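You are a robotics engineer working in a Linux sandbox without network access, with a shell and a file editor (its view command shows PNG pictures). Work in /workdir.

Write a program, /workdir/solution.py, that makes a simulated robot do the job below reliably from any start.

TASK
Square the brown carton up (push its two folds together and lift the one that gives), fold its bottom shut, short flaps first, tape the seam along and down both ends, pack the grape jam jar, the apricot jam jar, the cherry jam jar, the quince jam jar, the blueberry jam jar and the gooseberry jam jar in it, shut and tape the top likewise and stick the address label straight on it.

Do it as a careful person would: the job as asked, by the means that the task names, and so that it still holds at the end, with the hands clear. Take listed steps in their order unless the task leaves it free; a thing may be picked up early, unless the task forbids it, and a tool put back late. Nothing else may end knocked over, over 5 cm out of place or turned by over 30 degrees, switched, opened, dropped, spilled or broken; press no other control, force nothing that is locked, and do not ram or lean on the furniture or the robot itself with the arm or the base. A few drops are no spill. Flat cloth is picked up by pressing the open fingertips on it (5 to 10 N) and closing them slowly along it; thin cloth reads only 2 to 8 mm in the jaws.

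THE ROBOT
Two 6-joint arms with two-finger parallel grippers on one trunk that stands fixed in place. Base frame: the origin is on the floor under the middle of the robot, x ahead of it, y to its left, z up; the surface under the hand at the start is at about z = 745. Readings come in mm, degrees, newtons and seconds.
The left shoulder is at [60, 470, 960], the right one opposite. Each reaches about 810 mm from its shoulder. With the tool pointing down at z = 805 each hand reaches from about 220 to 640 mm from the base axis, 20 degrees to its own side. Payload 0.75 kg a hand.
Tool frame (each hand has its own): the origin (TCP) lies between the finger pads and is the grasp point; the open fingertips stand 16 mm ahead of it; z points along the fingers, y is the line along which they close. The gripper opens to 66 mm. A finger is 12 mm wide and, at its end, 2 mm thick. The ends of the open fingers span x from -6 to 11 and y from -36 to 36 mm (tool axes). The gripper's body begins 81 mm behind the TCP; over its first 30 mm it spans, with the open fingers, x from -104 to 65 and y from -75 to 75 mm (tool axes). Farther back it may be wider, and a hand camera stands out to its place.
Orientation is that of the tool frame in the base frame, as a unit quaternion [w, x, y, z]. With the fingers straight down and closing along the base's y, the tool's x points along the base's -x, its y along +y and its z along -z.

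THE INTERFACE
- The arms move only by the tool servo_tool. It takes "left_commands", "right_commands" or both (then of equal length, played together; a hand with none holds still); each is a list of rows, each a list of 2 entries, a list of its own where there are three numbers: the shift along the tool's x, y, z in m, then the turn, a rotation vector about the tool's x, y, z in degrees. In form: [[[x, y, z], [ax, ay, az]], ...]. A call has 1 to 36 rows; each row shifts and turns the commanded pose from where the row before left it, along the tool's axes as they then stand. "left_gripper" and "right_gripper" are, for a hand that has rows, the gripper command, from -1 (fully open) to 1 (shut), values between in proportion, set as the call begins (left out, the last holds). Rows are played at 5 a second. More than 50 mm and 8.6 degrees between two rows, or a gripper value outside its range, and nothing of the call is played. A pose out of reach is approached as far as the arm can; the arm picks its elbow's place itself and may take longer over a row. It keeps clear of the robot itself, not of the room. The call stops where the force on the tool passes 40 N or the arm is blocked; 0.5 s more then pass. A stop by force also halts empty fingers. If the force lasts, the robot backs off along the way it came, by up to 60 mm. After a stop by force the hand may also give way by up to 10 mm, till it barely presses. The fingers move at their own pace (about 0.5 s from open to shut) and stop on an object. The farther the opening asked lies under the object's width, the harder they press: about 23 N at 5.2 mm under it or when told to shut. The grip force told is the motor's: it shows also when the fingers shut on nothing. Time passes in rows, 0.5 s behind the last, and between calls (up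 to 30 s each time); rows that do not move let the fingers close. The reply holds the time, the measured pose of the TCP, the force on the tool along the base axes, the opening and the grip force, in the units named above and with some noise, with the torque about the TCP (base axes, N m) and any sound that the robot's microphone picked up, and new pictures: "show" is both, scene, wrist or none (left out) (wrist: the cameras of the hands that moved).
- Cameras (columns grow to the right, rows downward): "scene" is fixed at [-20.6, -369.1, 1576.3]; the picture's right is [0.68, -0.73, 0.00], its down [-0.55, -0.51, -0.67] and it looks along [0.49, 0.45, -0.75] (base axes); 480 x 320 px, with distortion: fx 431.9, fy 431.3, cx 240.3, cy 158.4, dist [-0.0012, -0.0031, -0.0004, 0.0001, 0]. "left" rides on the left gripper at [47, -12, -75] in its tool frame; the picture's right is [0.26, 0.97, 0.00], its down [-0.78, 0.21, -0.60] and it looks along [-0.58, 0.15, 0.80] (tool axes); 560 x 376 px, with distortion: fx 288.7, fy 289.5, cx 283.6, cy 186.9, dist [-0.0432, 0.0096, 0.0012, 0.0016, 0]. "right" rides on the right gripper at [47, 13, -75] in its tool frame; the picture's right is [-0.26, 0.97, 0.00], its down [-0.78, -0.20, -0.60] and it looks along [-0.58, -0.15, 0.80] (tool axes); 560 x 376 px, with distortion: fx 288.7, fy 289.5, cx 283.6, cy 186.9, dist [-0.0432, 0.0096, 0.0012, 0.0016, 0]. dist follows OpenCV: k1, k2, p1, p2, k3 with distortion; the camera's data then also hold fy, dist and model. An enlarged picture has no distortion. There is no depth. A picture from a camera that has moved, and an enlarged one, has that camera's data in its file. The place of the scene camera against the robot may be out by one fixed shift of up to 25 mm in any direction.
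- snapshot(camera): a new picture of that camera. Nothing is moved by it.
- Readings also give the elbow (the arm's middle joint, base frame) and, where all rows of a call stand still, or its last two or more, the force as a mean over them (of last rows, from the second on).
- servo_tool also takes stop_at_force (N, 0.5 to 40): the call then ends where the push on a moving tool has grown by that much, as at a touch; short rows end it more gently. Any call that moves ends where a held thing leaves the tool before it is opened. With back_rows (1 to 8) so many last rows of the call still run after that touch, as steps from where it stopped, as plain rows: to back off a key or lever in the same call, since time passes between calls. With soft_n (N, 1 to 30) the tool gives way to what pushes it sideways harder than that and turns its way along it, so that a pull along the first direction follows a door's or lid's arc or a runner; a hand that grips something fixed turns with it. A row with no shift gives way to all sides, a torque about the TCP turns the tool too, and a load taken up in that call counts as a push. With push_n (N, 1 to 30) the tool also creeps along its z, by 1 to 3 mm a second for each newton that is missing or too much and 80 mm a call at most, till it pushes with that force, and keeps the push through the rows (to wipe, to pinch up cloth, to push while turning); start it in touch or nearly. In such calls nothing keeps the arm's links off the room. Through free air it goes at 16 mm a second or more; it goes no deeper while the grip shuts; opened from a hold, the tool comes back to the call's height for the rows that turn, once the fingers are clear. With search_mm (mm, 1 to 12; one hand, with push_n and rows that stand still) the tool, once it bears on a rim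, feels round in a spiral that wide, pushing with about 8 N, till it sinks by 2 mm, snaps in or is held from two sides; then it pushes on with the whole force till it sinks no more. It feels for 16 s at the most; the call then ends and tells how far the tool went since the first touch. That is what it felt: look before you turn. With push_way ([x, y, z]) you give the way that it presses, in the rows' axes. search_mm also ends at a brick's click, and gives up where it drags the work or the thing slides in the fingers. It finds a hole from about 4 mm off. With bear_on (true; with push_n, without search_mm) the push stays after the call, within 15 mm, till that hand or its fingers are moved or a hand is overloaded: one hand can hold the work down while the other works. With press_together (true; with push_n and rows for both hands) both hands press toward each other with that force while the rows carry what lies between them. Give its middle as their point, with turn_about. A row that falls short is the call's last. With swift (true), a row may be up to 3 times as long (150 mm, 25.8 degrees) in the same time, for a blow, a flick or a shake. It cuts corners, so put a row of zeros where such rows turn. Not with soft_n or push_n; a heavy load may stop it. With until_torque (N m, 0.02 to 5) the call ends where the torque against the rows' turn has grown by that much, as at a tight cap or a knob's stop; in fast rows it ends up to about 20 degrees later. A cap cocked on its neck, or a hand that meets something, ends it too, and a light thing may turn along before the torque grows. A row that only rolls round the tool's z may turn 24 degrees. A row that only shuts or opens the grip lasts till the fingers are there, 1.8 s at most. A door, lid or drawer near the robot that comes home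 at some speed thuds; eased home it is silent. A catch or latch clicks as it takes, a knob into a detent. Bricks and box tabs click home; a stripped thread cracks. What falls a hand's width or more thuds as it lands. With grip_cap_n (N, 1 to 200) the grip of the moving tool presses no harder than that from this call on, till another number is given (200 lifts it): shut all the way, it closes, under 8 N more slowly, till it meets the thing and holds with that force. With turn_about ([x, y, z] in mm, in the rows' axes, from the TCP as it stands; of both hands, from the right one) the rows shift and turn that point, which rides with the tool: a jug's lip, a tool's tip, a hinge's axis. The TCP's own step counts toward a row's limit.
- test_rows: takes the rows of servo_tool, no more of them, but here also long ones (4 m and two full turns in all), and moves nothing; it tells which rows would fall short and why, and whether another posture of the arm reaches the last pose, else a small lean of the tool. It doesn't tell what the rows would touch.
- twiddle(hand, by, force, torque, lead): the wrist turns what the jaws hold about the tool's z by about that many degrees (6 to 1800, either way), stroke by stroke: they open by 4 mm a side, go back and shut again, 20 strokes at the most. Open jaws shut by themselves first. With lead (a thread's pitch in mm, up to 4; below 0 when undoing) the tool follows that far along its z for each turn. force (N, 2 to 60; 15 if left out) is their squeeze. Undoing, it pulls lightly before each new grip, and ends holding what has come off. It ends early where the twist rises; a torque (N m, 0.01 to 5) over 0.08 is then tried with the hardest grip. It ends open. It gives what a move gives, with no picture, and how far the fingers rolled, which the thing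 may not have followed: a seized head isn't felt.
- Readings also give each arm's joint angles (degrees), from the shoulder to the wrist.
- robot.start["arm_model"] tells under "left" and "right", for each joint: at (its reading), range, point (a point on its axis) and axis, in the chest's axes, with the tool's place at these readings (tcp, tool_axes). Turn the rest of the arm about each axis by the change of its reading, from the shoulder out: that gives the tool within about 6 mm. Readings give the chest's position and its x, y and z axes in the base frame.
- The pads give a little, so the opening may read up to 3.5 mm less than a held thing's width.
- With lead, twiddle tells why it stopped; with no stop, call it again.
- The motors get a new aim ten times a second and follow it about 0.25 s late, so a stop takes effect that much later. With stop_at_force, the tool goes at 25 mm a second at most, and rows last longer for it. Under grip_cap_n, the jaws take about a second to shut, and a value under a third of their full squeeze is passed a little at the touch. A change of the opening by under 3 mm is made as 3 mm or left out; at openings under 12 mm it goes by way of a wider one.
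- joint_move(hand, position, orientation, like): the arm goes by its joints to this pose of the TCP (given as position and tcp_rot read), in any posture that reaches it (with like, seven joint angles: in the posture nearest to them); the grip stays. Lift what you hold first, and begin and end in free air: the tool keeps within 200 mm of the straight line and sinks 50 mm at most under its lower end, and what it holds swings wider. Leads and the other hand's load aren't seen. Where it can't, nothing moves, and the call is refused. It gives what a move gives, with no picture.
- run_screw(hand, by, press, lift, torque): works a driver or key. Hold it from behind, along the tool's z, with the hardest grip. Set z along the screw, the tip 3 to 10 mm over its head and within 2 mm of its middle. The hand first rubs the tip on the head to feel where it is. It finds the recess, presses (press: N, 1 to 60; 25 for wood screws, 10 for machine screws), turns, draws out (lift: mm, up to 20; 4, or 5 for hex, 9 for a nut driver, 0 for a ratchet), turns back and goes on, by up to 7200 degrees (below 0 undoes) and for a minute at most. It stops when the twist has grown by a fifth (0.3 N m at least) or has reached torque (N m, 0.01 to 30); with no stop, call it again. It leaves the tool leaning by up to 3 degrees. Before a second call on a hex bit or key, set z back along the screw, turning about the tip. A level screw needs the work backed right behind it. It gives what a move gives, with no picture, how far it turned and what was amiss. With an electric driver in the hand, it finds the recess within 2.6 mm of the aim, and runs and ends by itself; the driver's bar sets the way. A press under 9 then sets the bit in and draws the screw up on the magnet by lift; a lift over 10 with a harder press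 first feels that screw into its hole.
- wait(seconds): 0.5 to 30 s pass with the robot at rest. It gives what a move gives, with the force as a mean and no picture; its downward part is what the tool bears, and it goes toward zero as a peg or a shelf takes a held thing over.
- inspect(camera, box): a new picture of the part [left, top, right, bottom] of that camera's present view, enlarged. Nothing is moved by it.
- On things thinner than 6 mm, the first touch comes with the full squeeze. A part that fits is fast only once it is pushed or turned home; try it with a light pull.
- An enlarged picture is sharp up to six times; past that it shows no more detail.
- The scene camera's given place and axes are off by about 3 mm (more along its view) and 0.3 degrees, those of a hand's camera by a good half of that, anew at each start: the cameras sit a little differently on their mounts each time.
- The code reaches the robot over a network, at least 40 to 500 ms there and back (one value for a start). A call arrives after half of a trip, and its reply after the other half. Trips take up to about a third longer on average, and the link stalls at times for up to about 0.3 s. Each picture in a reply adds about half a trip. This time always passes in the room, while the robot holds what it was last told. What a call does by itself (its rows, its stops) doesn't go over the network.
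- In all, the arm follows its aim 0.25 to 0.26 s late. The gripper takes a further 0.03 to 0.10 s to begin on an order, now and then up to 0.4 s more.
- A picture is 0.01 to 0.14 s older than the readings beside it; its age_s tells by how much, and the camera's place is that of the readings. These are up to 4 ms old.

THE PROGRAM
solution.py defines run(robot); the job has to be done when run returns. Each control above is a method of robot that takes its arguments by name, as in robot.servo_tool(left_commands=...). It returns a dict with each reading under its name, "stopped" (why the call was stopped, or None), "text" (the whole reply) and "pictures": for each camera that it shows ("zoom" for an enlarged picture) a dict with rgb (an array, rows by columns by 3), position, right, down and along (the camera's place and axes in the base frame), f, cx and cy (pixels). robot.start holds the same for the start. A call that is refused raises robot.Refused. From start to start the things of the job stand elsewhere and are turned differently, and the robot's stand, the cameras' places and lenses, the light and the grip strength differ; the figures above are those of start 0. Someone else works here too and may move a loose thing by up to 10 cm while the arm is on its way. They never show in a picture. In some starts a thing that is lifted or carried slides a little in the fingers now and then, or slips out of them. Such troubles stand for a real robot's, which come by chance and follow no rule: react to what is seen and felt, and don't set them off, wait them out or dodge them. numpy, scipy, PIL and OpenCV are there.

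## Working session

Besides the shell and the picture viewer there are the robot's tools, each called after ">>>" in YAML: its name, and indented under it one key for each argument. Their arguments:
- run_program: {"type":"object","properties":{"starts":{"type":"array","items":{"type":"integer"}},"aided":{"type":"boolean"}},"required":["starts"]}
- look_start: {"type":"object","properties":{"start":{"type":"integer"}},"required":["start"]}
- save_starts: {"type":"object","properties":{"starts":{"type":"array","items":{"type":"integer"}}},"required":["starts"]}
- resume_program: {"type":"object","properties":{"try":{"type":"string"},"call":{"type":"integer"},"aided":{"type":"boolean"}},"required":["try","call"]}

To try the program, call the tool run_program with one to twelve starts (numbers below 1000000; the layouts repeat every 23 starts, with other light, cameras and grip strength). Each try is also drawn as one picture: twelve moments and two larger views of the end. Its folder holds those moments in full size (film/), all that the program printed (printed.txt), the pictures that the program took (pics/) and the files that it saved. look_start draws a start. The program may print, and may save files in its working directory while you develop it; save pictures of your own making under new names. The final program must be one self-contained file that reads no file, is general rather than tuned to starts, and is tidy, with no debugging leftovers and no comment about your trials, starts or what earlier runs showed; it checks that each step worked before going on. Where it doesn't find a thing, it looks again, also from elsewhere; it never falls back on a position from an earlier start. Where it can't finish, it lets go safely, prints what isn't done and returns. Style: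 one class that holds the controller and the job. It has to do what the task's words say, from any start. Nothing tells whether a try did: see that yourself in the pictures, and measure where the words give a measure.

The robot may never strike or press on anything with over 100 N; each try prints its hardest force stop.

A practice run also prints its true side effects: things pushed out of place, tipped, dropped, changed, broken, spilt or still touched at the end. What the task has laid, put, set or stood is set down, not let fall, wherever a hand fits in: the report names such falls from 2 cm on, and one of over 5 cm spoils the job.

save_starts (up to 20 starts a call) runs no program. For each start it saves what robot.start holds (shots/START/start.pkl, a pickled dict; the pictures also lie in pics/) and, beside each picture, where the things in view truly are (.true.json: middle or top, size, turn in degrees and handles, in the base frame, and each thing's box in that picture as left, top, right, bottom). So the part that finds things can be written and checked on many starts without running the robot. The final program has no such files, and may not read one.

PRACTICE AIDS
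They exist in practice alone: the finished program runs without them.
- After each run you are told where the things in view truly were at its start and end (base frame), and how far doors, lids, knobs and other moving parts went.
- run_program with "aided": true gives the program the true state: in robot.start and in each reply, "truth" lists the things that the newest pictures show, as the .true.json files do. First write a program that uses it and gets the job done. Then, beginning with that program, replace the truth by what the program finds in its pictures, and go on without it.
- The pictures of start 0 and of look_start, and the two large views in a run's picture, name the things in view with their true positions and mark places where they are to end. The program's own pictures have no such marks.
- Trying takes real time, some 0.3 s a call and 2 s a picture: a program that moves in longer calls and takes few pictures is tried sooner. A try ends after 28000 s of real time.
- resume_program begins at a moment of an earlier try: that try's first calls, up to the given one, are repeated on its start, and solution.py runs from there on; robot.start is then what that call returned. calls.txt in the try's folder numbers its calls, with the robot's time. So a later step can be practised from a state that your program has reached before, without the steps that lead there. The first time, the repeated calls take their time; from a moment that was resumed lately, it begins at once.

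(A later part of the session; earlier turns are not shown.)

```bash
cd /workdir && cat dev.py sk.py gun.py mk.sh dry.py show.sh
```

```text
import pickle, traceback, copy, time, os, glob
np.set_printoptions(precision=1,suppress=True,linewidth=250)
class Dev(Packer):
    SKIP=('robot','last','f','LOG','ST','n','picked')
    def __init__(s,robot):
        s.f=open('log.txt','w'); s.LOG=[]; s.ST={}; s.n=0; s.T={}
        super().__init__(robot); s.scene=robot.start['pictures'].get('scene'); s.absorb(robot.start)
        if 'RESUME' in globals():
            n,S=pickle.load(open('/workdir/runs/'+RESUME[0]+'/st.pkl','rb'))[RESUME[1]]; s.__dict__.update(S); s.n=n
    def absorb(s,r):
        for t in r.get('truth') or []: s.T[t['name'].replace('brown carton ','')]=t
    def mark(s,name):
        s.ST[name]=(s.n,copy.deepcopy({k:v for k,v in s.__dict__.items() if k not in s.SKIP and not callable(v)})); pickle.dump(s.ST,open('st.pkl','wb')); s.note('MARK',name,'call',s.n)
    def note(s,*a): print(*a,file=s.f,flush=True)
    def call(s,tool,**a):
        r=super().call(tool,**a); s.n+=1; s.absorb(r)
        s.LOG.append((s.n,tool,{k:v for k,v in a.items() if 'commands' not in k},r,dict(s.q),dict(s.offset),dict(s.mount))); return r
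    def rep(s,tag,hands,r,want):
        o=f"{s.n} {tag} t{s.last['t']:.0f}"
        for h in hands:
            p,R=s.measured(h); o+=f" |{h[0]} {p.round()} e{(p-want[h][0]).round(1)} r{np.linalg.norm(rotvec(R@want[h][1].T)):.0f} F{np.array(r[h+'_ft_force']).round()} w{r[h+'_gripper_width']:.0f}"
        if r.get('stopped'): o+=' STOP '+r['stopped'][:130]
        for k in r:
            if k not in('text','truth','pictures','stopped','t','arm_model') and not k.startswith(('left_','right_','chest','left joints','right joints','stopped in')): o+=f' [{k}: {r[k]}]'
        o=o.replace('. ',' ').replace('.]',']').replace('-0 ','0 ').replace('-0]','0]')
        while '  ' in o: o=o.replace('  ',' ')
        s.note(o.replace('[ ','['))
    def play(s,paths,*a,**k):
        for h,v in paths.items():
            if s.track(h,v,s.q[h]) is None:
                q=s.q[h]
                for i,(p,R) in enumerate(v):
                    q2=ik(h,p,R,q)
                    if q2 is None or margin(q2-s.offset[h])<1.5: s.note('UNREACH',h,i,len(v),p,q,q2); break
                    q=q2
        r=super().play(paths,*a,**k); s.rep('play',paths,r,{h:v[-1] if v else s.aim(h) for h,v in paths.items()}); return r
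    def swing(s,h,q):
        r=super().swing(h,q); s.rep('swing',[h],r,{h:fk(h,q)}); 
        if abs(s.read_joints(h)+s.offset[h]-q).max()>5: s.note('   POSTURE',q,s.read_joints(h))
        return r
    def obstacles(s): return s.fixed+s.extra
    def world(s,start):
        import sys; sys.path.insert(0,'/workdir'); import lay; L=lay.layout(start)
        f=lambda k,lo,hi: block(lo,hi,vec(*L[k][0],745),rot(EZ,L[k][1]))
        s.fixed=[PLATFORM,block((0,-900,700),(900,900,745)),f('feeder',(-60,-84,0),(60,59,76)),f('board',(-135,-90,0),(135,90,10)),f('board',(-117,-72,0),(117,72,68)),block((0,-300,0),(20,300,400),vec(640,0,745),rot(EY,20))]; s.extra=[]
    def carton(s):
        """middle, axes from the truth of the front wall and a flap"""
        r=s.call('snapshot',camera='scene'); s.state(r=r); T={t['name'].replace('brown carton ',''):t for t in r['truth']}
        W={k:vec(*T[n]['centre']) for k,n in(('f','brown carton'),('k','back wall'),('l','left wall'),('r','right wall')) if n in T}
        Z=-vec(*[T[n] for n in('back wall','left wall','right wall') if n in T][0]['axis'])
        if 'f' in W and 'k' in W: M=(W['f']+W['k'])/2; X=np.cross(W['f']-W['k'],Z)
        else: M=(W['l']+W['r'])/2; X=W['r']-W['l']
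        return M,frame(Z,x=X)
    def state(s,cam='scene',r=None):
        if r is None: r=s.call('snapshot',camera=cam)
        o=''
        for t in sorted(r.get('truth') or [],key=lambda t:t['name']):
            n=t['name'].replace('brown carton ','')
            if 'now' in t and (abs(t['now'])<0.6 or n=='back wall' and 'left wall' in str(r['truth'])): continue
            if 'now' in t: o+=f" {''.join(w[0] for w in n.split()) if n[0]!='b' else 'k'+''.join(w[0] for w in n.split()[1:])}={t['now']:g}"
            elif n in('brown carton',) or 'tape' in n and 'gun' not in n: o+=f" {n[-6:]}:{[int(x) for x in t.get('centre',t.get('top'))]} y{t.get('yaw')} t{t.get('tilt')}"
        s.note('   STATE',o); return r
    def zoom(s,P,half,cam='scene',c=None):
        c=c or s.scene
        X=np.array([c['right'],c['down'],c['along']])@(np.array(P,float)-c['position']); u=c['cx']+c['f']*X[0]/X[2]; v=c['cy']+c['f']*X[1]/X[2]; w=c['f']*half/X[2]
        h_,w_=c['rgb'].shape[:2]
        r=s.call('inspect',camera=cam,box=[int(max(0,u-1.5*w)),int(max(0,v-w)),int(min(w_,u+1.5*w)),int(min(h_,v+w))]); s.state(r=r); return r
    def cached_cal(s,start):
        for h,v in zip(HANDS,pickle.load(open('/workdir/cal.pkl','rb'))[start]):
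            s.offset[h],s.mount[h]=v[:6],v[6:]; s.resync(h)
def run(robot):
    b=Dev(robot)
    try: job(b)
    except Exception: b.note(traceback.format_exc()); print('EXC')
    pickle.dump(b.LOG,open('log.pkl','wb'))
def heading(az,el,x=None,y=None): return frame(rot(EZ,az)@rot(EY,el)@EX,x=x,y=y)
def wzoom(b,hand,P,half):
    """enlarged wrist picture round base point P"""
    p,R=b.measured(hand); sg=-SIDE[hand]
    C=p+R@(vec(47,-12*sg,-75)+b.mount[hand][:3]); A=R@np.array([[.26*sg,.97,0],[-.78,.2*sg,-.6],[-.58,.15*sg,.8]]).T
    X=(vec(*P)-C)@A; u=283.6+289*X[0]/X[2]; v=187+289*X[1]/X[2]; w=289*half/X[2]
    return b.call('inspect',camera=hand,box=[int(max(0,u-1.5*w)),int(max(0,v-w)),int(min(560,u+1.5*w)),int(min(376,v+w))])
def tip(d,P,t,x):
    t=np.radians(t); z=d*np.sin(t)-EZ*np.cos(t); R=frame(z,x=x); return P-16*z,R
def both(b,l,r,step=30,**k): return b.play({'left':b.line(b.aim('left'),l,step),'right':b.line(b.aim('right'),r,step)},**k)
def cam_at(hand,P,dist,az,el):
    """tool pose with the camera dist from P, looking along azimuth az, el degrees down; P lies 18 deg above the picture's middle"""
    d=rot(EZ,az)@rot(EY,el)@EX
    R=down(az,-(90-el)+20); return vec(*P)-dist*d-R@vec(47,-12*(1 if hand=='left' else -1),-75),R
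WALLS=('front','right','back','left')
def cmodel(A,R,th):
    """per wall: middle, way, inner normal. R columns: u (A to D), w (to the top), n"""
    u,w,n=R.T; s=u*cos(th)+n*sin(th); P=[A,A+200*u,A+200*u+140*s,A+140*s,A]; out={}
    for k,name in enumerate(WALLS):
        d=unit(P[k+1]-P[k]); m=np.cross(d,w); out[name]=((P[k]+P[k+1])/2-1.75*m,d,m,P[k],P[k+1])
    return out
def cfit(b,cams=('scene',),say=True,r=None):
    T={}
    for cam in ([None] if r else [])+list(cams if not r else ()):
        for t in (r if cam is None else b.call('snapshot',camera=cam)).get('truth') or []: T[t['name'].replace('brown carton ','')]=t
    fl={n:t for n,t in T.items() if n.endswith('flap')}
    def res(x):
        R=rot(x[3:6],1); M=cmodel(x[:3],R,x[6]); o=[]
        for n,t in T.items():
            if n=='brown carton': o+=list(M['front'][0]-t['centre'])
            elif n.endswith('wall'): o+=list(M[n.split()[0]][0]-t['centre'])+list(30*(-R[:,1]-t['axis']))+[2*((180-x[6] if n[0]=='b' else x[6])-t['now'])]
            elif n in fl:
                c,d,m,_,_=M[n.split()[0]]; sg=1 if 'top' in n else -1; h=48.5 if n[0] in 'fb' else 44.5; pv=c+sg*h*R[:,1]
                o+=list(pv-t['pivot'])+list(0.5*(pv+35.5*(sg*R[:,1]*cos(t['now'])+m*sin(t['now']))-t['centre']))+list(30*(sg*d-t['axis']))
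        return np.array(o)
    if len(res(np.zeros(7)))<12: b.note('   FIT few',list(T)); return getattr(b,'fit',None)
    s=min((least_squares(res,np.r_[300,0,750,v,th]) for v in ([0,0,0],[-90,0,0],[90,0,0],[0,0,100]) for th in(10,80)),key=lambda s:s.cost)
    R=rot(s.x[3:6],1); b.fit=s.x[:3],R,s.x[6]; b.flaps={**getattr(b,'flaps',{}),**{n:t['now'] for n,t in fl.items()}}
    if say: b.note('   FIT A',s.x[:3].round(1),'u',(np.degrees([np.arctan2(R[1,0],R[0,0]),np.arcsin(R[2,0])])).round(1),'w',R[:,1].round(2).tolist(),f'th {s.x[6]:.1f} rms {np.sqrt(np.mean(s.fun**2)):.1f}',' '.join(f"{n[0] if n[0]!='b' else 'k'}{n.split()[1][0]}={t['now']:.0f}" for n,t in sorted(fl.items()) if abs(t['now'])>0.9),[(n,t.get('centre')) for n,t in T.items() if 'tape' in n and 'gun' not in n] or '')
    return b.fit
def squeeze_pose(M,out,half,up,alpha,cam,over=0):
    R=frame(-(out*cos(alpha)+up*sin(alpha)),x=cam*up)
    return M+out*(half-over)-16*R[:,2]-(3+6*np.sign(R[:,0]@-out))*R[:,0],R
def carry(b,M0,A0,M1,A1,axis,spot,bottom=70,top=70,over=11):
    """axis: index of the squeezed local axis; spot: local contact offset"""
    half=(LONG,SHORT)[axis]; corners=skin(carton_boxes(np.zeros(3),np.eye(3),bottom,top)[0],999)
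    v=rotvec(A1@A0.T); n=max(4,int(np.linalg.norm(v)/5),int(np.linalg.norm(M1-M0)/15)); path=[(M0,A0)]
    for t in np.linspace(0,1,n+1):
        A=rot(v,t)@A0; M=M0+(M1-M0)*t; M[2]=745+12-(corners@A.T)[:,2].min(); path.append((M,A))
    path.append((M1+4*EZ,A1)); path.append((M1-2*EZ,A1))
    b.note('carton room',min(gaps(M+skin(carton_boxes(np.zeros(3),np.eye(3),bottom,top)[0],30)@A.T,b.fixed[:1]+b.fixed[2:]).min() for M,A in path))
    plan={}
    for hand in HANDS:
        o=np.eye(3)[axis]*np.sign((A0+A1)[1,axis])*-SIDE[hand]; best=(-999,)
        for alpha,rho,cam in itertools.product((15,25,35,45,55,65),range(-75,76,15),(1,-1)):
            up=rot(o,rho)@A0.T@EZ
            if (A1@up)[2]<0.2: continue
            f=lambda M,A,ov,up=up,alpha=alpha,cam=cam,o=o:squeeze_pose(M+A@spot,A@o,half,A@up,alpha,cam,ov)
            P=[f(M0,A0,-30)]+[f(M,A,0) for M,A in path[::2]]+[f(M1,A1,0),f(M1,A1,-30)]
            val,Q=ease(hand,P,b.fixed)
            if val>0: val=min(val,*[clearance(hand,q,carton_boxes(M,A,bottom,top),66,60)+15 for q,(M,A) in((Q[1],path[0]),)])
            if val>best[0]: best=(val,Q,f,alpha,rho,cam)
        plan[hand]=best; b.note(hand,best[0],best[3:],best[1][0],best[1][-1])
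    b.extra=carton_boxes(M0,A0,bottom,top)
    for hand in HANDS: b.travel(hand,plan[hand][1][0])
    f={h:plan[h][2] for h in HANDS}
    go=lambda L,step,turn=6,**k:b.play({h:b.line(b.aim(h),[f[h](*a) for a in L],step,turn) for h in HANDS},**k)
    go([(M0,A0,-8)],12,grips={h:66 for h in HANDS}); b.state(r=go([(M0,A0,over)],3,show='scene'))
    k=len(path)//2
    b.state(r=go([(M,A,over) for M,A in path[1:k]],20,show='scene'))
    b.state(r=go([(M,A,over) for M,A in path[k:]],20,show='scene'))
    go([(M1,A1,-5)],3); b.state(r=go([(M1,A1,-35)],10,show='scene'))
    b.extra=carton_boxes(M1,A1,bottom,top)
def hook_pose(P,ex,side,elev,tilt,turn,cam,width=66):
    """lowest inner tip corner of the far finger at P; the hand comes from the given side of the fold"""
    ey=np.cross(EZ,ex)*side
    m=unit(-ex*cos(turn)-ey*sin(turn))*cos(tilt)+EZ*sin(tilt)
    flat=unit(np.cross(EZ,m)); flat*=np.sign(flat@ey); up=np.cross(m,flat); up*=np.sign(up[2])
    back=flat*cos(elev)+up*sin(elev)
    y=m*cos(5)-back*sin(5); z=-(back*cos(5)+m*sin(5))
    R=frame(z,y=cam*y)
    return P-16*z+y*width/2+(6*np.sign(R[2,0])-3)*R[:,0],R
def stop_pose(P,yaw,lean):
    R=down(yaw,-lean); return P-16*R[:,2]+3*R[:,0]+12*sin(max(lean,0))*EZ,R
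def corners(side,width=66): return np.array([[3+x,side*width/2,16] for x in(-6,6)])
def claw(P,inward,side,elev,tilt,turn,cam,width=66):
    """inner pad of one finger faces `inward`; its leading tip corner is at P; the hand leans to `side` (a vector along the fold)"""
    m=(inward*cos(turn)+side*sin(turn))*cos(tilt)+EZ*sin(tilt)
    flat=unit(np.cross(EZ,m)); flat*=np.sign(flat@side); up=np.cross(m,flat); up*=np.sign(up[2])
    back=flat*cos(elev)+up*sin(elev)
    y=m*cos(5)-back*sin(5); R=frame(-(back*cos(5)+m*sin(5)),y=cam*y)
    C=corners(-cam,width)@R.T
    return P-C[np.argmax(C@inward)],R
def flat(b):
    b.state(); t=b.T['inside']; yaw=t['yaw']; Rc=rot(EZ,yaw); c=vec(*t['top'])+Rc@vec(70,42,0); c[2]=745
    b.extra=[block((-170,-119,0),(170,119,13),c,Rc)]; return c,yaw,Rc[:,0],Rc[:,1]
def prod(P,toward,lean,cam):
    """narrow side of the fingertips faces `toward`, leaning back; the leading tip corner is at P. cam=1: the hand camera leads"""
    R=frame(toward*sin(lean)-EZ*cos(lean),x=cam*toward)
    return P-R@(TIP+6*cam*EX),R
def thin(P,toward,lean,x):
    R=frame(toward*sin(lean)-EZ*cos(lean),x=x); return P-R@TIP-1.6*R[:,1]*np.sign(R[:,1]@toward),R
def choose(b,hand,options,make,boxes=None,width=66,start=60,other=False):
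    boxes=b.fixed if boxes is None else boxes; best=(-1e9,None)
    for k,o in enumerate(options):
        val,Q=ease(hand,make(*o),boxes,width,start)
        if other and val>-20: val=min([val]+[arms_apart({**b.q,hand:q})-6 for q in Q])
        val=min(val,12)-0.01*k
        if val>best[0]: best=val,o
        if val>=12-0.01*k: break
    b.note('choose',hand,round(best[0],1),best[1]); return best[1]
def pin_pose(P,toward,az,cam,lean=45):
    t=rot(EZ,az)@toward
    return thin(P-6*abs(sin(az))*toward,t,lean,cam*np.cross(t,EZ))
def tube_boxes(A,R,th,lo=-118.5,hi=118.5):
    return [block((-np.linalg.norm(q-p)/2,-2,lo),(np.linalg.norm(q-p)/2,2,hi),c,np.c_[d,np.cross(R[:,1],d),R[:,1]]) for c,d,m,p,q in cmodel(A,R,th).values()]
def tube_points(th):
    return np.concatenate([skin(x,40) for x in tube_boxes(np.zeros(3),np.eye(3),th)])
def standing(M,yaw,th,up):
    """A and axes of the tube standing at M with u at the yaw; up=+1: top up"""
    u=rot(EZ,yaw)@EX; w=up*EZ; n=np.cross(u,w); A=vec(*M[:2],0)-100*u-70*(u*cos(th)+n*sin(th)); A[2]=745+118.5
    return A,np.c_[u,w,n]
def arch(p0,R0,p1,R1,points,high=90,n=16):
    """poses from one to the other that keep the carried points (tool frame) high over the table in between"""
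    v=rotvec(R1@R0.T); out=[]
    for t in np.linspace(0,1,n+1):
        R=rot(v,t)@R0; p=p0+(p1-p0)*t; p[2]=745+high-(points@R.T)[:,2].min(); out.append((p,R))
    return out+[(p1,R1)]
def diagonal(th): return np.hypot(200+140*cos(th),140*sin(th)),np.degrees(np.arctan2(140*sin(th),200+140*cos(th)))
def cradle(M,az,th,sg,pitch,width,over=0,cam=1,height=138):
    """sg=+1: corner B, which lies toward az from M; tube bottom-up"""
    L,a=diagonal(th); out=sg*(rot(EZ,az-a+th/2)@EX); P=vec(*M[:2],745+height)+sg*(L/2-over)*(rot(EZ,az)@EX)
    P=P+out*(3.5/sin(th/2)-width/2/np.tan(np.radians(th/2)))
    R=frame(-out*cos(pitch)-EZ*sin(pitch),x=-cam*EZ)
    return P-R@(TIP+6*np.sign(R[:,0]@-out)*EX),R
def middle(fit):
    A,R,th=fit; u,w,n=R.T; return A+100*u+70*(u*cos(th)+n*sin(th)),np.degrees(np.arctan2(u[1],u[0]))
def place(b,hand,M1,yaw1):
    A,R,th=cfit(b); M,yaw=middle(b.fit); b.extra=tube_boxes(A,R,th); up=np.sign(R[2,1])
    W=cmodel(A,R,th); k=max(('front','back'),key=lambda k:-SIDE[hand]*W[k][0][1]); c,d,m,_,_=W[k]
    T=rot(EZ,yaw1-yaw); M1=vec(*M1[:2],M[2])
    def path(cam):
        R0=frame(-EZ,x=cam*d); p0=c+70*EZ-3*R0[:,0]; p1=M1+T@(p0-M)
        return [(p0+90*EZ,R0),(p0,R0),(p0+12*EZ,R0),(p1+12*EZ,T@R0),(p1,T@R0),(p1+90*EZ,T@R0)]
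    P=path(*choose(b,hand,[(1,),(-1,)],path))
    b.go(hand,*P); b.move(hand,P[1],grip=50,step=20); b.grip(hand,0); b.move(hand,*P[2:4],step=15); b.move(hand,P[4],step=4); b.grip(hand,30); b.move(hand,P[5])
    cfit(b); b.extra=tube_boxes(*b.fit)
def pusher(P,inward,lean,cam=1):
    """both fingertips side by side, narrow side toward `inward`, leaning back; leading tip corner at P"""
    return prod(P,inward,lean,cam)
def fork(P,i,lean,side,cam,width):
    """outer finger's inner tip edge at P, pushing along i; body leans outward by lean and along i x z by side"""
    R=rot(i,side)@frame(i*sin(lean)-EZ*cos(lean),x=cam*np.cross(i,EZ)); y=R[:,1]*np.sign(R[:,1]@i)
    return P-R@TIP+y*width/2+6*abs(sin(side))*EZ,R
def flap_point(M,i,long,a,r,along=0):
    return M-(70 if long else 100)*i+(48.5 if long else 44.5)*EZ+r*(EZ*cos(a)+i*sin(a))+3.5*(EZ*sin(a)-i*cos(a))+along*np.cross(i,EZ)
ROLLER=vec(234.5,-34,0)
def gun_axes(s,psi):
    X=-np.cos(np.radians(psi))*EZ+np.sin(np.radians(psi))*s; Z=np.cross(EZ,s); return np.c_[X,np.cross(Z,X),Z]
def gstate(b,cam='scene'):
    b.T.pop('red tape gun',0); r=b.call('snapshot',camera=cam); g=b.T.get('red tape gun')
    if g:
        p,R=b.measured('right'); Rg=R@b.gR.T; o=p-Rg@b.gp
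        b.note('   GUN handle err',(vec(*g['handles'][0])-o)@Rg,'centre',(vec(*g['centre'])-o)@Rg,g['yaw'],g['tilt'],[ (k,v) for k,v in g.items() if k not in('name','centre','size','yaw','tilt','foot_top_z','handles','box')],[t for t in r['truth'] if 'tape' in t['name'] and 'gun' not in t['name']])
def gun_pose(b,P,Rg): return P+Rg@(b.gp-ROLLER),Rg@b.gR
def take_gun(b,G,yaw,pitch=34,x=42):
    Rg=rot(EZ,yaw); b.gp=vec(x,0,-4); b.gR=down(0,-pitch); b.G=G,yaw
    p,R=G+Rg@b.gp,Rg@b.gR
    b.go('right',(p-70*R[:,2],R),(p,R)); b.move('right',(p-35*R[:,2],R),grip=50); b.settle('right',1.5); b.move('right',(p,R),step=10); b.note(b.grip('right',0))
    b.load['right']=(0.62,b.gR.T@(vec(109,28,0)-b.gp))
    b.held['right']=(np.concatenate([skin(block((70,-47,-29),(243,78,29)),30),skin(block((-65,-11,-15),(70,11,15)),40)])-b.gp)@b.gR
    b.shift('right',30*EZ,step=6); b.shift('right',110*EZ); gstate(b,'right')
    g=b.T.get('red tape gun')
    if g:
        p,R=b.measured('right'); H=(vec(*g['handles'][0])-p)@R; C=(vec(*g['centre'])-p)@R; d=b.gR@(C-H)
        droop=np.degrees(np.arctan2(-d[2],d[0])); b.gR=down(0,-pitch-droop); b.gp=-b.gR@H; b.note('droop',droop,b.gp,d)
def roller(b,r,M,u):
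    g=[t for t in r.get('truth') or [] if t['name']=='red tape gun']
    if not g: return
    g=g[0]; H,C=vec(*g['handles'][0]),vec(*g['centre']); Z=b.measured('right')[1]@b.gR.T@EZ; d=unit(C-H); Z=unit(Z-d*(d@Z))
    X=rot(Z,-10.4)@d; P=C+141.5*X-51*np.cross(Z,X); v=np.cross(EZ,u); A=np.c_[u,v,EZ]
    p,R=b.measured('right'); P0=p+R@b.gR.T@(ROLLER-b.gp)
    b.note('      ROLLER',((P-M)@A).round(),'vs model',((P-P0)@A).round(),'psi',round(np.degrees(np.arctan2(-X@u,-X[2]))),'side',round(np.degrees(np.arcsin(X@v)))); return P-P0
def true_right(b):
    o=vec(-1.71,.34,-.31,2.94,1.56,3.67); b.q['right']=b.q['right']+o-b.offset['right']; b.offset['right']=o
    b.gp=vec(47.5,0,-3); b.gR=down(0,-39.7); b.load['right']=(0.62,b.gR.T@(vec(109,28,0)-b.gp))
def taper(b):
    u=b.u; cfit(b); T=middle(b.fit)[0]+52*EZ; ab=b.gR.T@(ROLLER-b.gp)
    at=lambda a,z,psi,v=0:gun_pose(b,T+a*u+z*EZ+v*np.cross(EZ,u),gun_axes(-u,psi))
    def mv(*L,step=6,F=None,pic=None,**k):
        r=b.move('right',*[at(*a) for a in L],step=step,turn=3,about=ab,pushes=None if F is None else {'right':np.r_[F[0]*u+F[1]*EZ,ab]},**k)
        r=b.zoom(T+L[-1][0]*u*0.8-10*EZ,95) if pic else b.call('snapshot',camera='scene'); roller(b,r,T,u)
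    return T,u,np.cross(EZ,u),at,mv
def put_gun(b):
    G,yaw=b.G; Rg=rot(EZ,yaw); p,R=G+Rg@b.gp,Rg@b.gR
    b.go('right',(p+110*EZ,R),(p,R)); b.move('right',(p+20*EZ,R)); b.move('right',(p,R),step=4)
    b.load['right']=NO_LOAD; b.held['right']=(); b.move('right',(p,R),(p,R),(p,R)); b.grip('right',55); b.move('right',(p-60*R[:,2]+20*EZ,R)); gstate(b,'right')
def lathe(b,M0,yaw0,M1,yaw1,force=8):
    corners=skin(carton_boxes(np.zeros(3),np.eye(3),2,70)[0],999); spot=20*EZ
    def box(M,yaw,roll): return M,rot(EZ,yaw)@rot(EY,180+roll)
    def path(way):
        z=TABLE+185; out=[box(M0,yaw0,0),box(vec(*M0[:2],z),yaw0,0)]
        for t in np.linspace(0,1,25)[1:]: out.append(box(vec(*(M0+(M1-M0)*t)[:2],z),yaw0+(yaw1-yaw0)*t,way*180*t))
        return out+[box(M1+15*EZ,yaw1,way*180),box(M1,yaw1,way*180)]
    def pose(hand,M,A,tilt,swing,cam,off=0):
        i=SIDE[hand]*A[:,1]; z=rot(EZ,swing*(hand!=b.spin))@i*cos(tilt)-EZ*sin(tilt)
        if hand==b.spin: y=cam*rot(i,swing)@A[:,0]; R=frame(z-y*(z@y),y=y)
        else: R=frame(z,x=cam*EZ)
        return M+A@spot-i*(SHORT+off+6*abs(R[:,0]@i))-R@TIP,R
    best=(-999,)
    for b.spin,way in itertools.product(HANDS,(1,-1)):
        P=path(way); plan={}
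        for hand in HANDS:
            def make(*o): return [pose(hand,*P[0],*o,30)]+[pose(hand,*x,*o) for x in P]+[pose(hand,*P[-1],*o,30)]
            vals=[]
            for o in itertools.product((40,30,50,60),(0,-15,15,-30,30),(1,-1)):
                w=66*(hand==b.spin); val,Q=ease(hand,make(*o),b.fixed,w,30)
                if val>0: val=min([val]+[clearance(hand,q,carton_boxes(*x,2,70),w,70) for q,x in zip(Q[1:-1],P)])
                vals.append((min(val,10)-0.01*len(vals),o,Q))
            plan[hand]=max(vals,key=lambda x:x[0])
        val=min(plan[h][0] for h in HANDS); b.note(way,[(round(plan[h][0]),plan[h][1]) for h in HANDS])
        if val>best[0]: best=val,P,plan,b.spin
    _,P,plan,b.spin=best; b.extra=carton_boxes(*P[0],2,70)
    for h in HANDS: b.travel(h,plan[h][2][0])
    def go(L,step,off=0,F=None,**k):
        return cfit(b,r=b.play({h:[pose(h,*x,*plan[h][1],off) for x in L] for h in HANDS},pushes=F is not None and {h:SIDE[h]*F*L[-1][1][:,1] for h in HANDS} or None,show='scene',**k))
    def legs(a,c,n): return [(a[0]+(c[0]-a[0])*t,rot(rotvec(c[1]@a[1].T),t)@a[1]) for t in np.arange(1,n+1)/n]
    b.play({h:b.line(b.aim(h),[pose(h,*P[0],*plan[h][1],4)],8) for h in HANDS},{h:66*(h==b.spin) for h in HANDS})
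    go([P[0]]*5,0,F=force); b.zoom(M0,120); b.call('snapshot',camera='left'); b.call('snapshot',camera='right')
    for x in legs(P[0],P[1],8)[:4]: go([x]*2,0,F=force)
    if b.fit[0][2]<870 and not hasattr(b,'dry'): return
    go(legs(P[0],P[1],8)[4:],0,F=force)
    S=[x for a,c in zip(P[1:-3],P[2:-2]) for x in legs(a,c,2)]
    for k in range(0,48,16): go(S[k:k+16],0,F=force)
    go(legs(P[-3],P[-2],7)+legs(P[-2],P[-1],5),0,F=force); go([P[-1]]*5,0,F=0,off=3)
    b.play({h:b.line(b.aim(h),[pose(h,*P[-1],*plan[h][1],30)],8) for h in HANDS}); cfit(b); b.extra=carton_boxes(*P[-1],2,70)
#!/bin/sh
cd /workdir; (sed '/^def run(robot)/,$d' core.py; cat dev.py "$@") > solution.py; python3 -m py_compile solution.py
"""kinematic dry run of solution.py from its RESUME point"""
import pickle,os,sys,copy,numpy as np
sys.path.insert(0,'/workdir'); os.makedirs('/tmp/dry',exist_ok=True); os.chdir('/tmp/dry')
import solution as S
from scipy.spatial.transform import Rotation
n,_=pickle.load(open(f'/workdir/runs/{S.RESUME[0]}/st.pkl','rb'))[S.RESUME[1]]
L=[e for e in pickle.load(open(f'/workdir/runs/{S.RESUME[0]}/log.pkl','rb')) if e[0]<=n]
class Fake:
    class Refused(Exception): pass
    def __init__(s):
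        s.start=dict([e[3] for e in L if 'left_position' in e[3]][-1]); s.r=dict(s.start)
        pics=[e[3] for e in L if e[3].get('truth')]; s.truth=pics[-1]['truth'] if pics else []
        sc=[e[3]['pictures']['scene'] for e in L if 'scene' in e[3].get('pictures',{})]; s.start['pictures']={'scene':sc[-1]} if sc else {}; s.b=None
    def reply(s,a={}):
        b=s.b
        for h in S.HANDS:
            q=b.q[h]-b.offset[h]
            if a.get('hand')==h and 'like' in a: q=np.delete(a['like'],2)
            p,R=S.fk(h,q); x,y,z,w=Rotation.from_matrix(R).as_quat()
            s.r.update({h+'_position':p,h+'_tcp_rot':[w,x,y,z],h+'_joint angles':np.insert(q,2,0)})
            if h+'_gripper' in a: s.r[h+'_gripper_width']=33*(1-a[h+'_gripper'])
        return dict(s.r,stopped=None,text='',truth=s.truth,pictures={})
    def __getattr__(s,k): return lambda **a:s.reply(a)
f=Fake(); b=S.Dev(f); f.b=b; b.dry=True
b.rep=lambda *a:None; S.cfit=lambda b,*a,**k:b.fit
try: S.job(b); print('dry ok')
except Exception:
    import traceback; print(''.join(traceback.format_exc().splitlines(True)[3:5]+traceback.format_exc().splitlines(True)[-1:]))
print(''.join(l for l in open('log.txt') if 'STATE' not in l and 'GUN' not in l and 'MARK' not in l)[-1500:].replace('\n',' ; '))
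#!/bin/sh
# show.sh [cols] [scale] [glob]
rm -f /workdir/v/a.png; D=$(ls -dt /workdir/runs/* | head -1); echo $D; date +%H:%M; cut -c1-250 $D/log.txt | sed 's/ w \[[^]]*\]//; s/ rms 0.[0-9]//' | grep -v "${X:-zzzz}" | tail -${N:-60}; python3 /workdir/mont.py /workdir/v/a.png ${1:-3} ${2:-1} $(ls $D/pics/${3:-*zoom}.png 2>/dev/null| grep -v /000_ | tail -${K:-12}) 2>/dev/null
```

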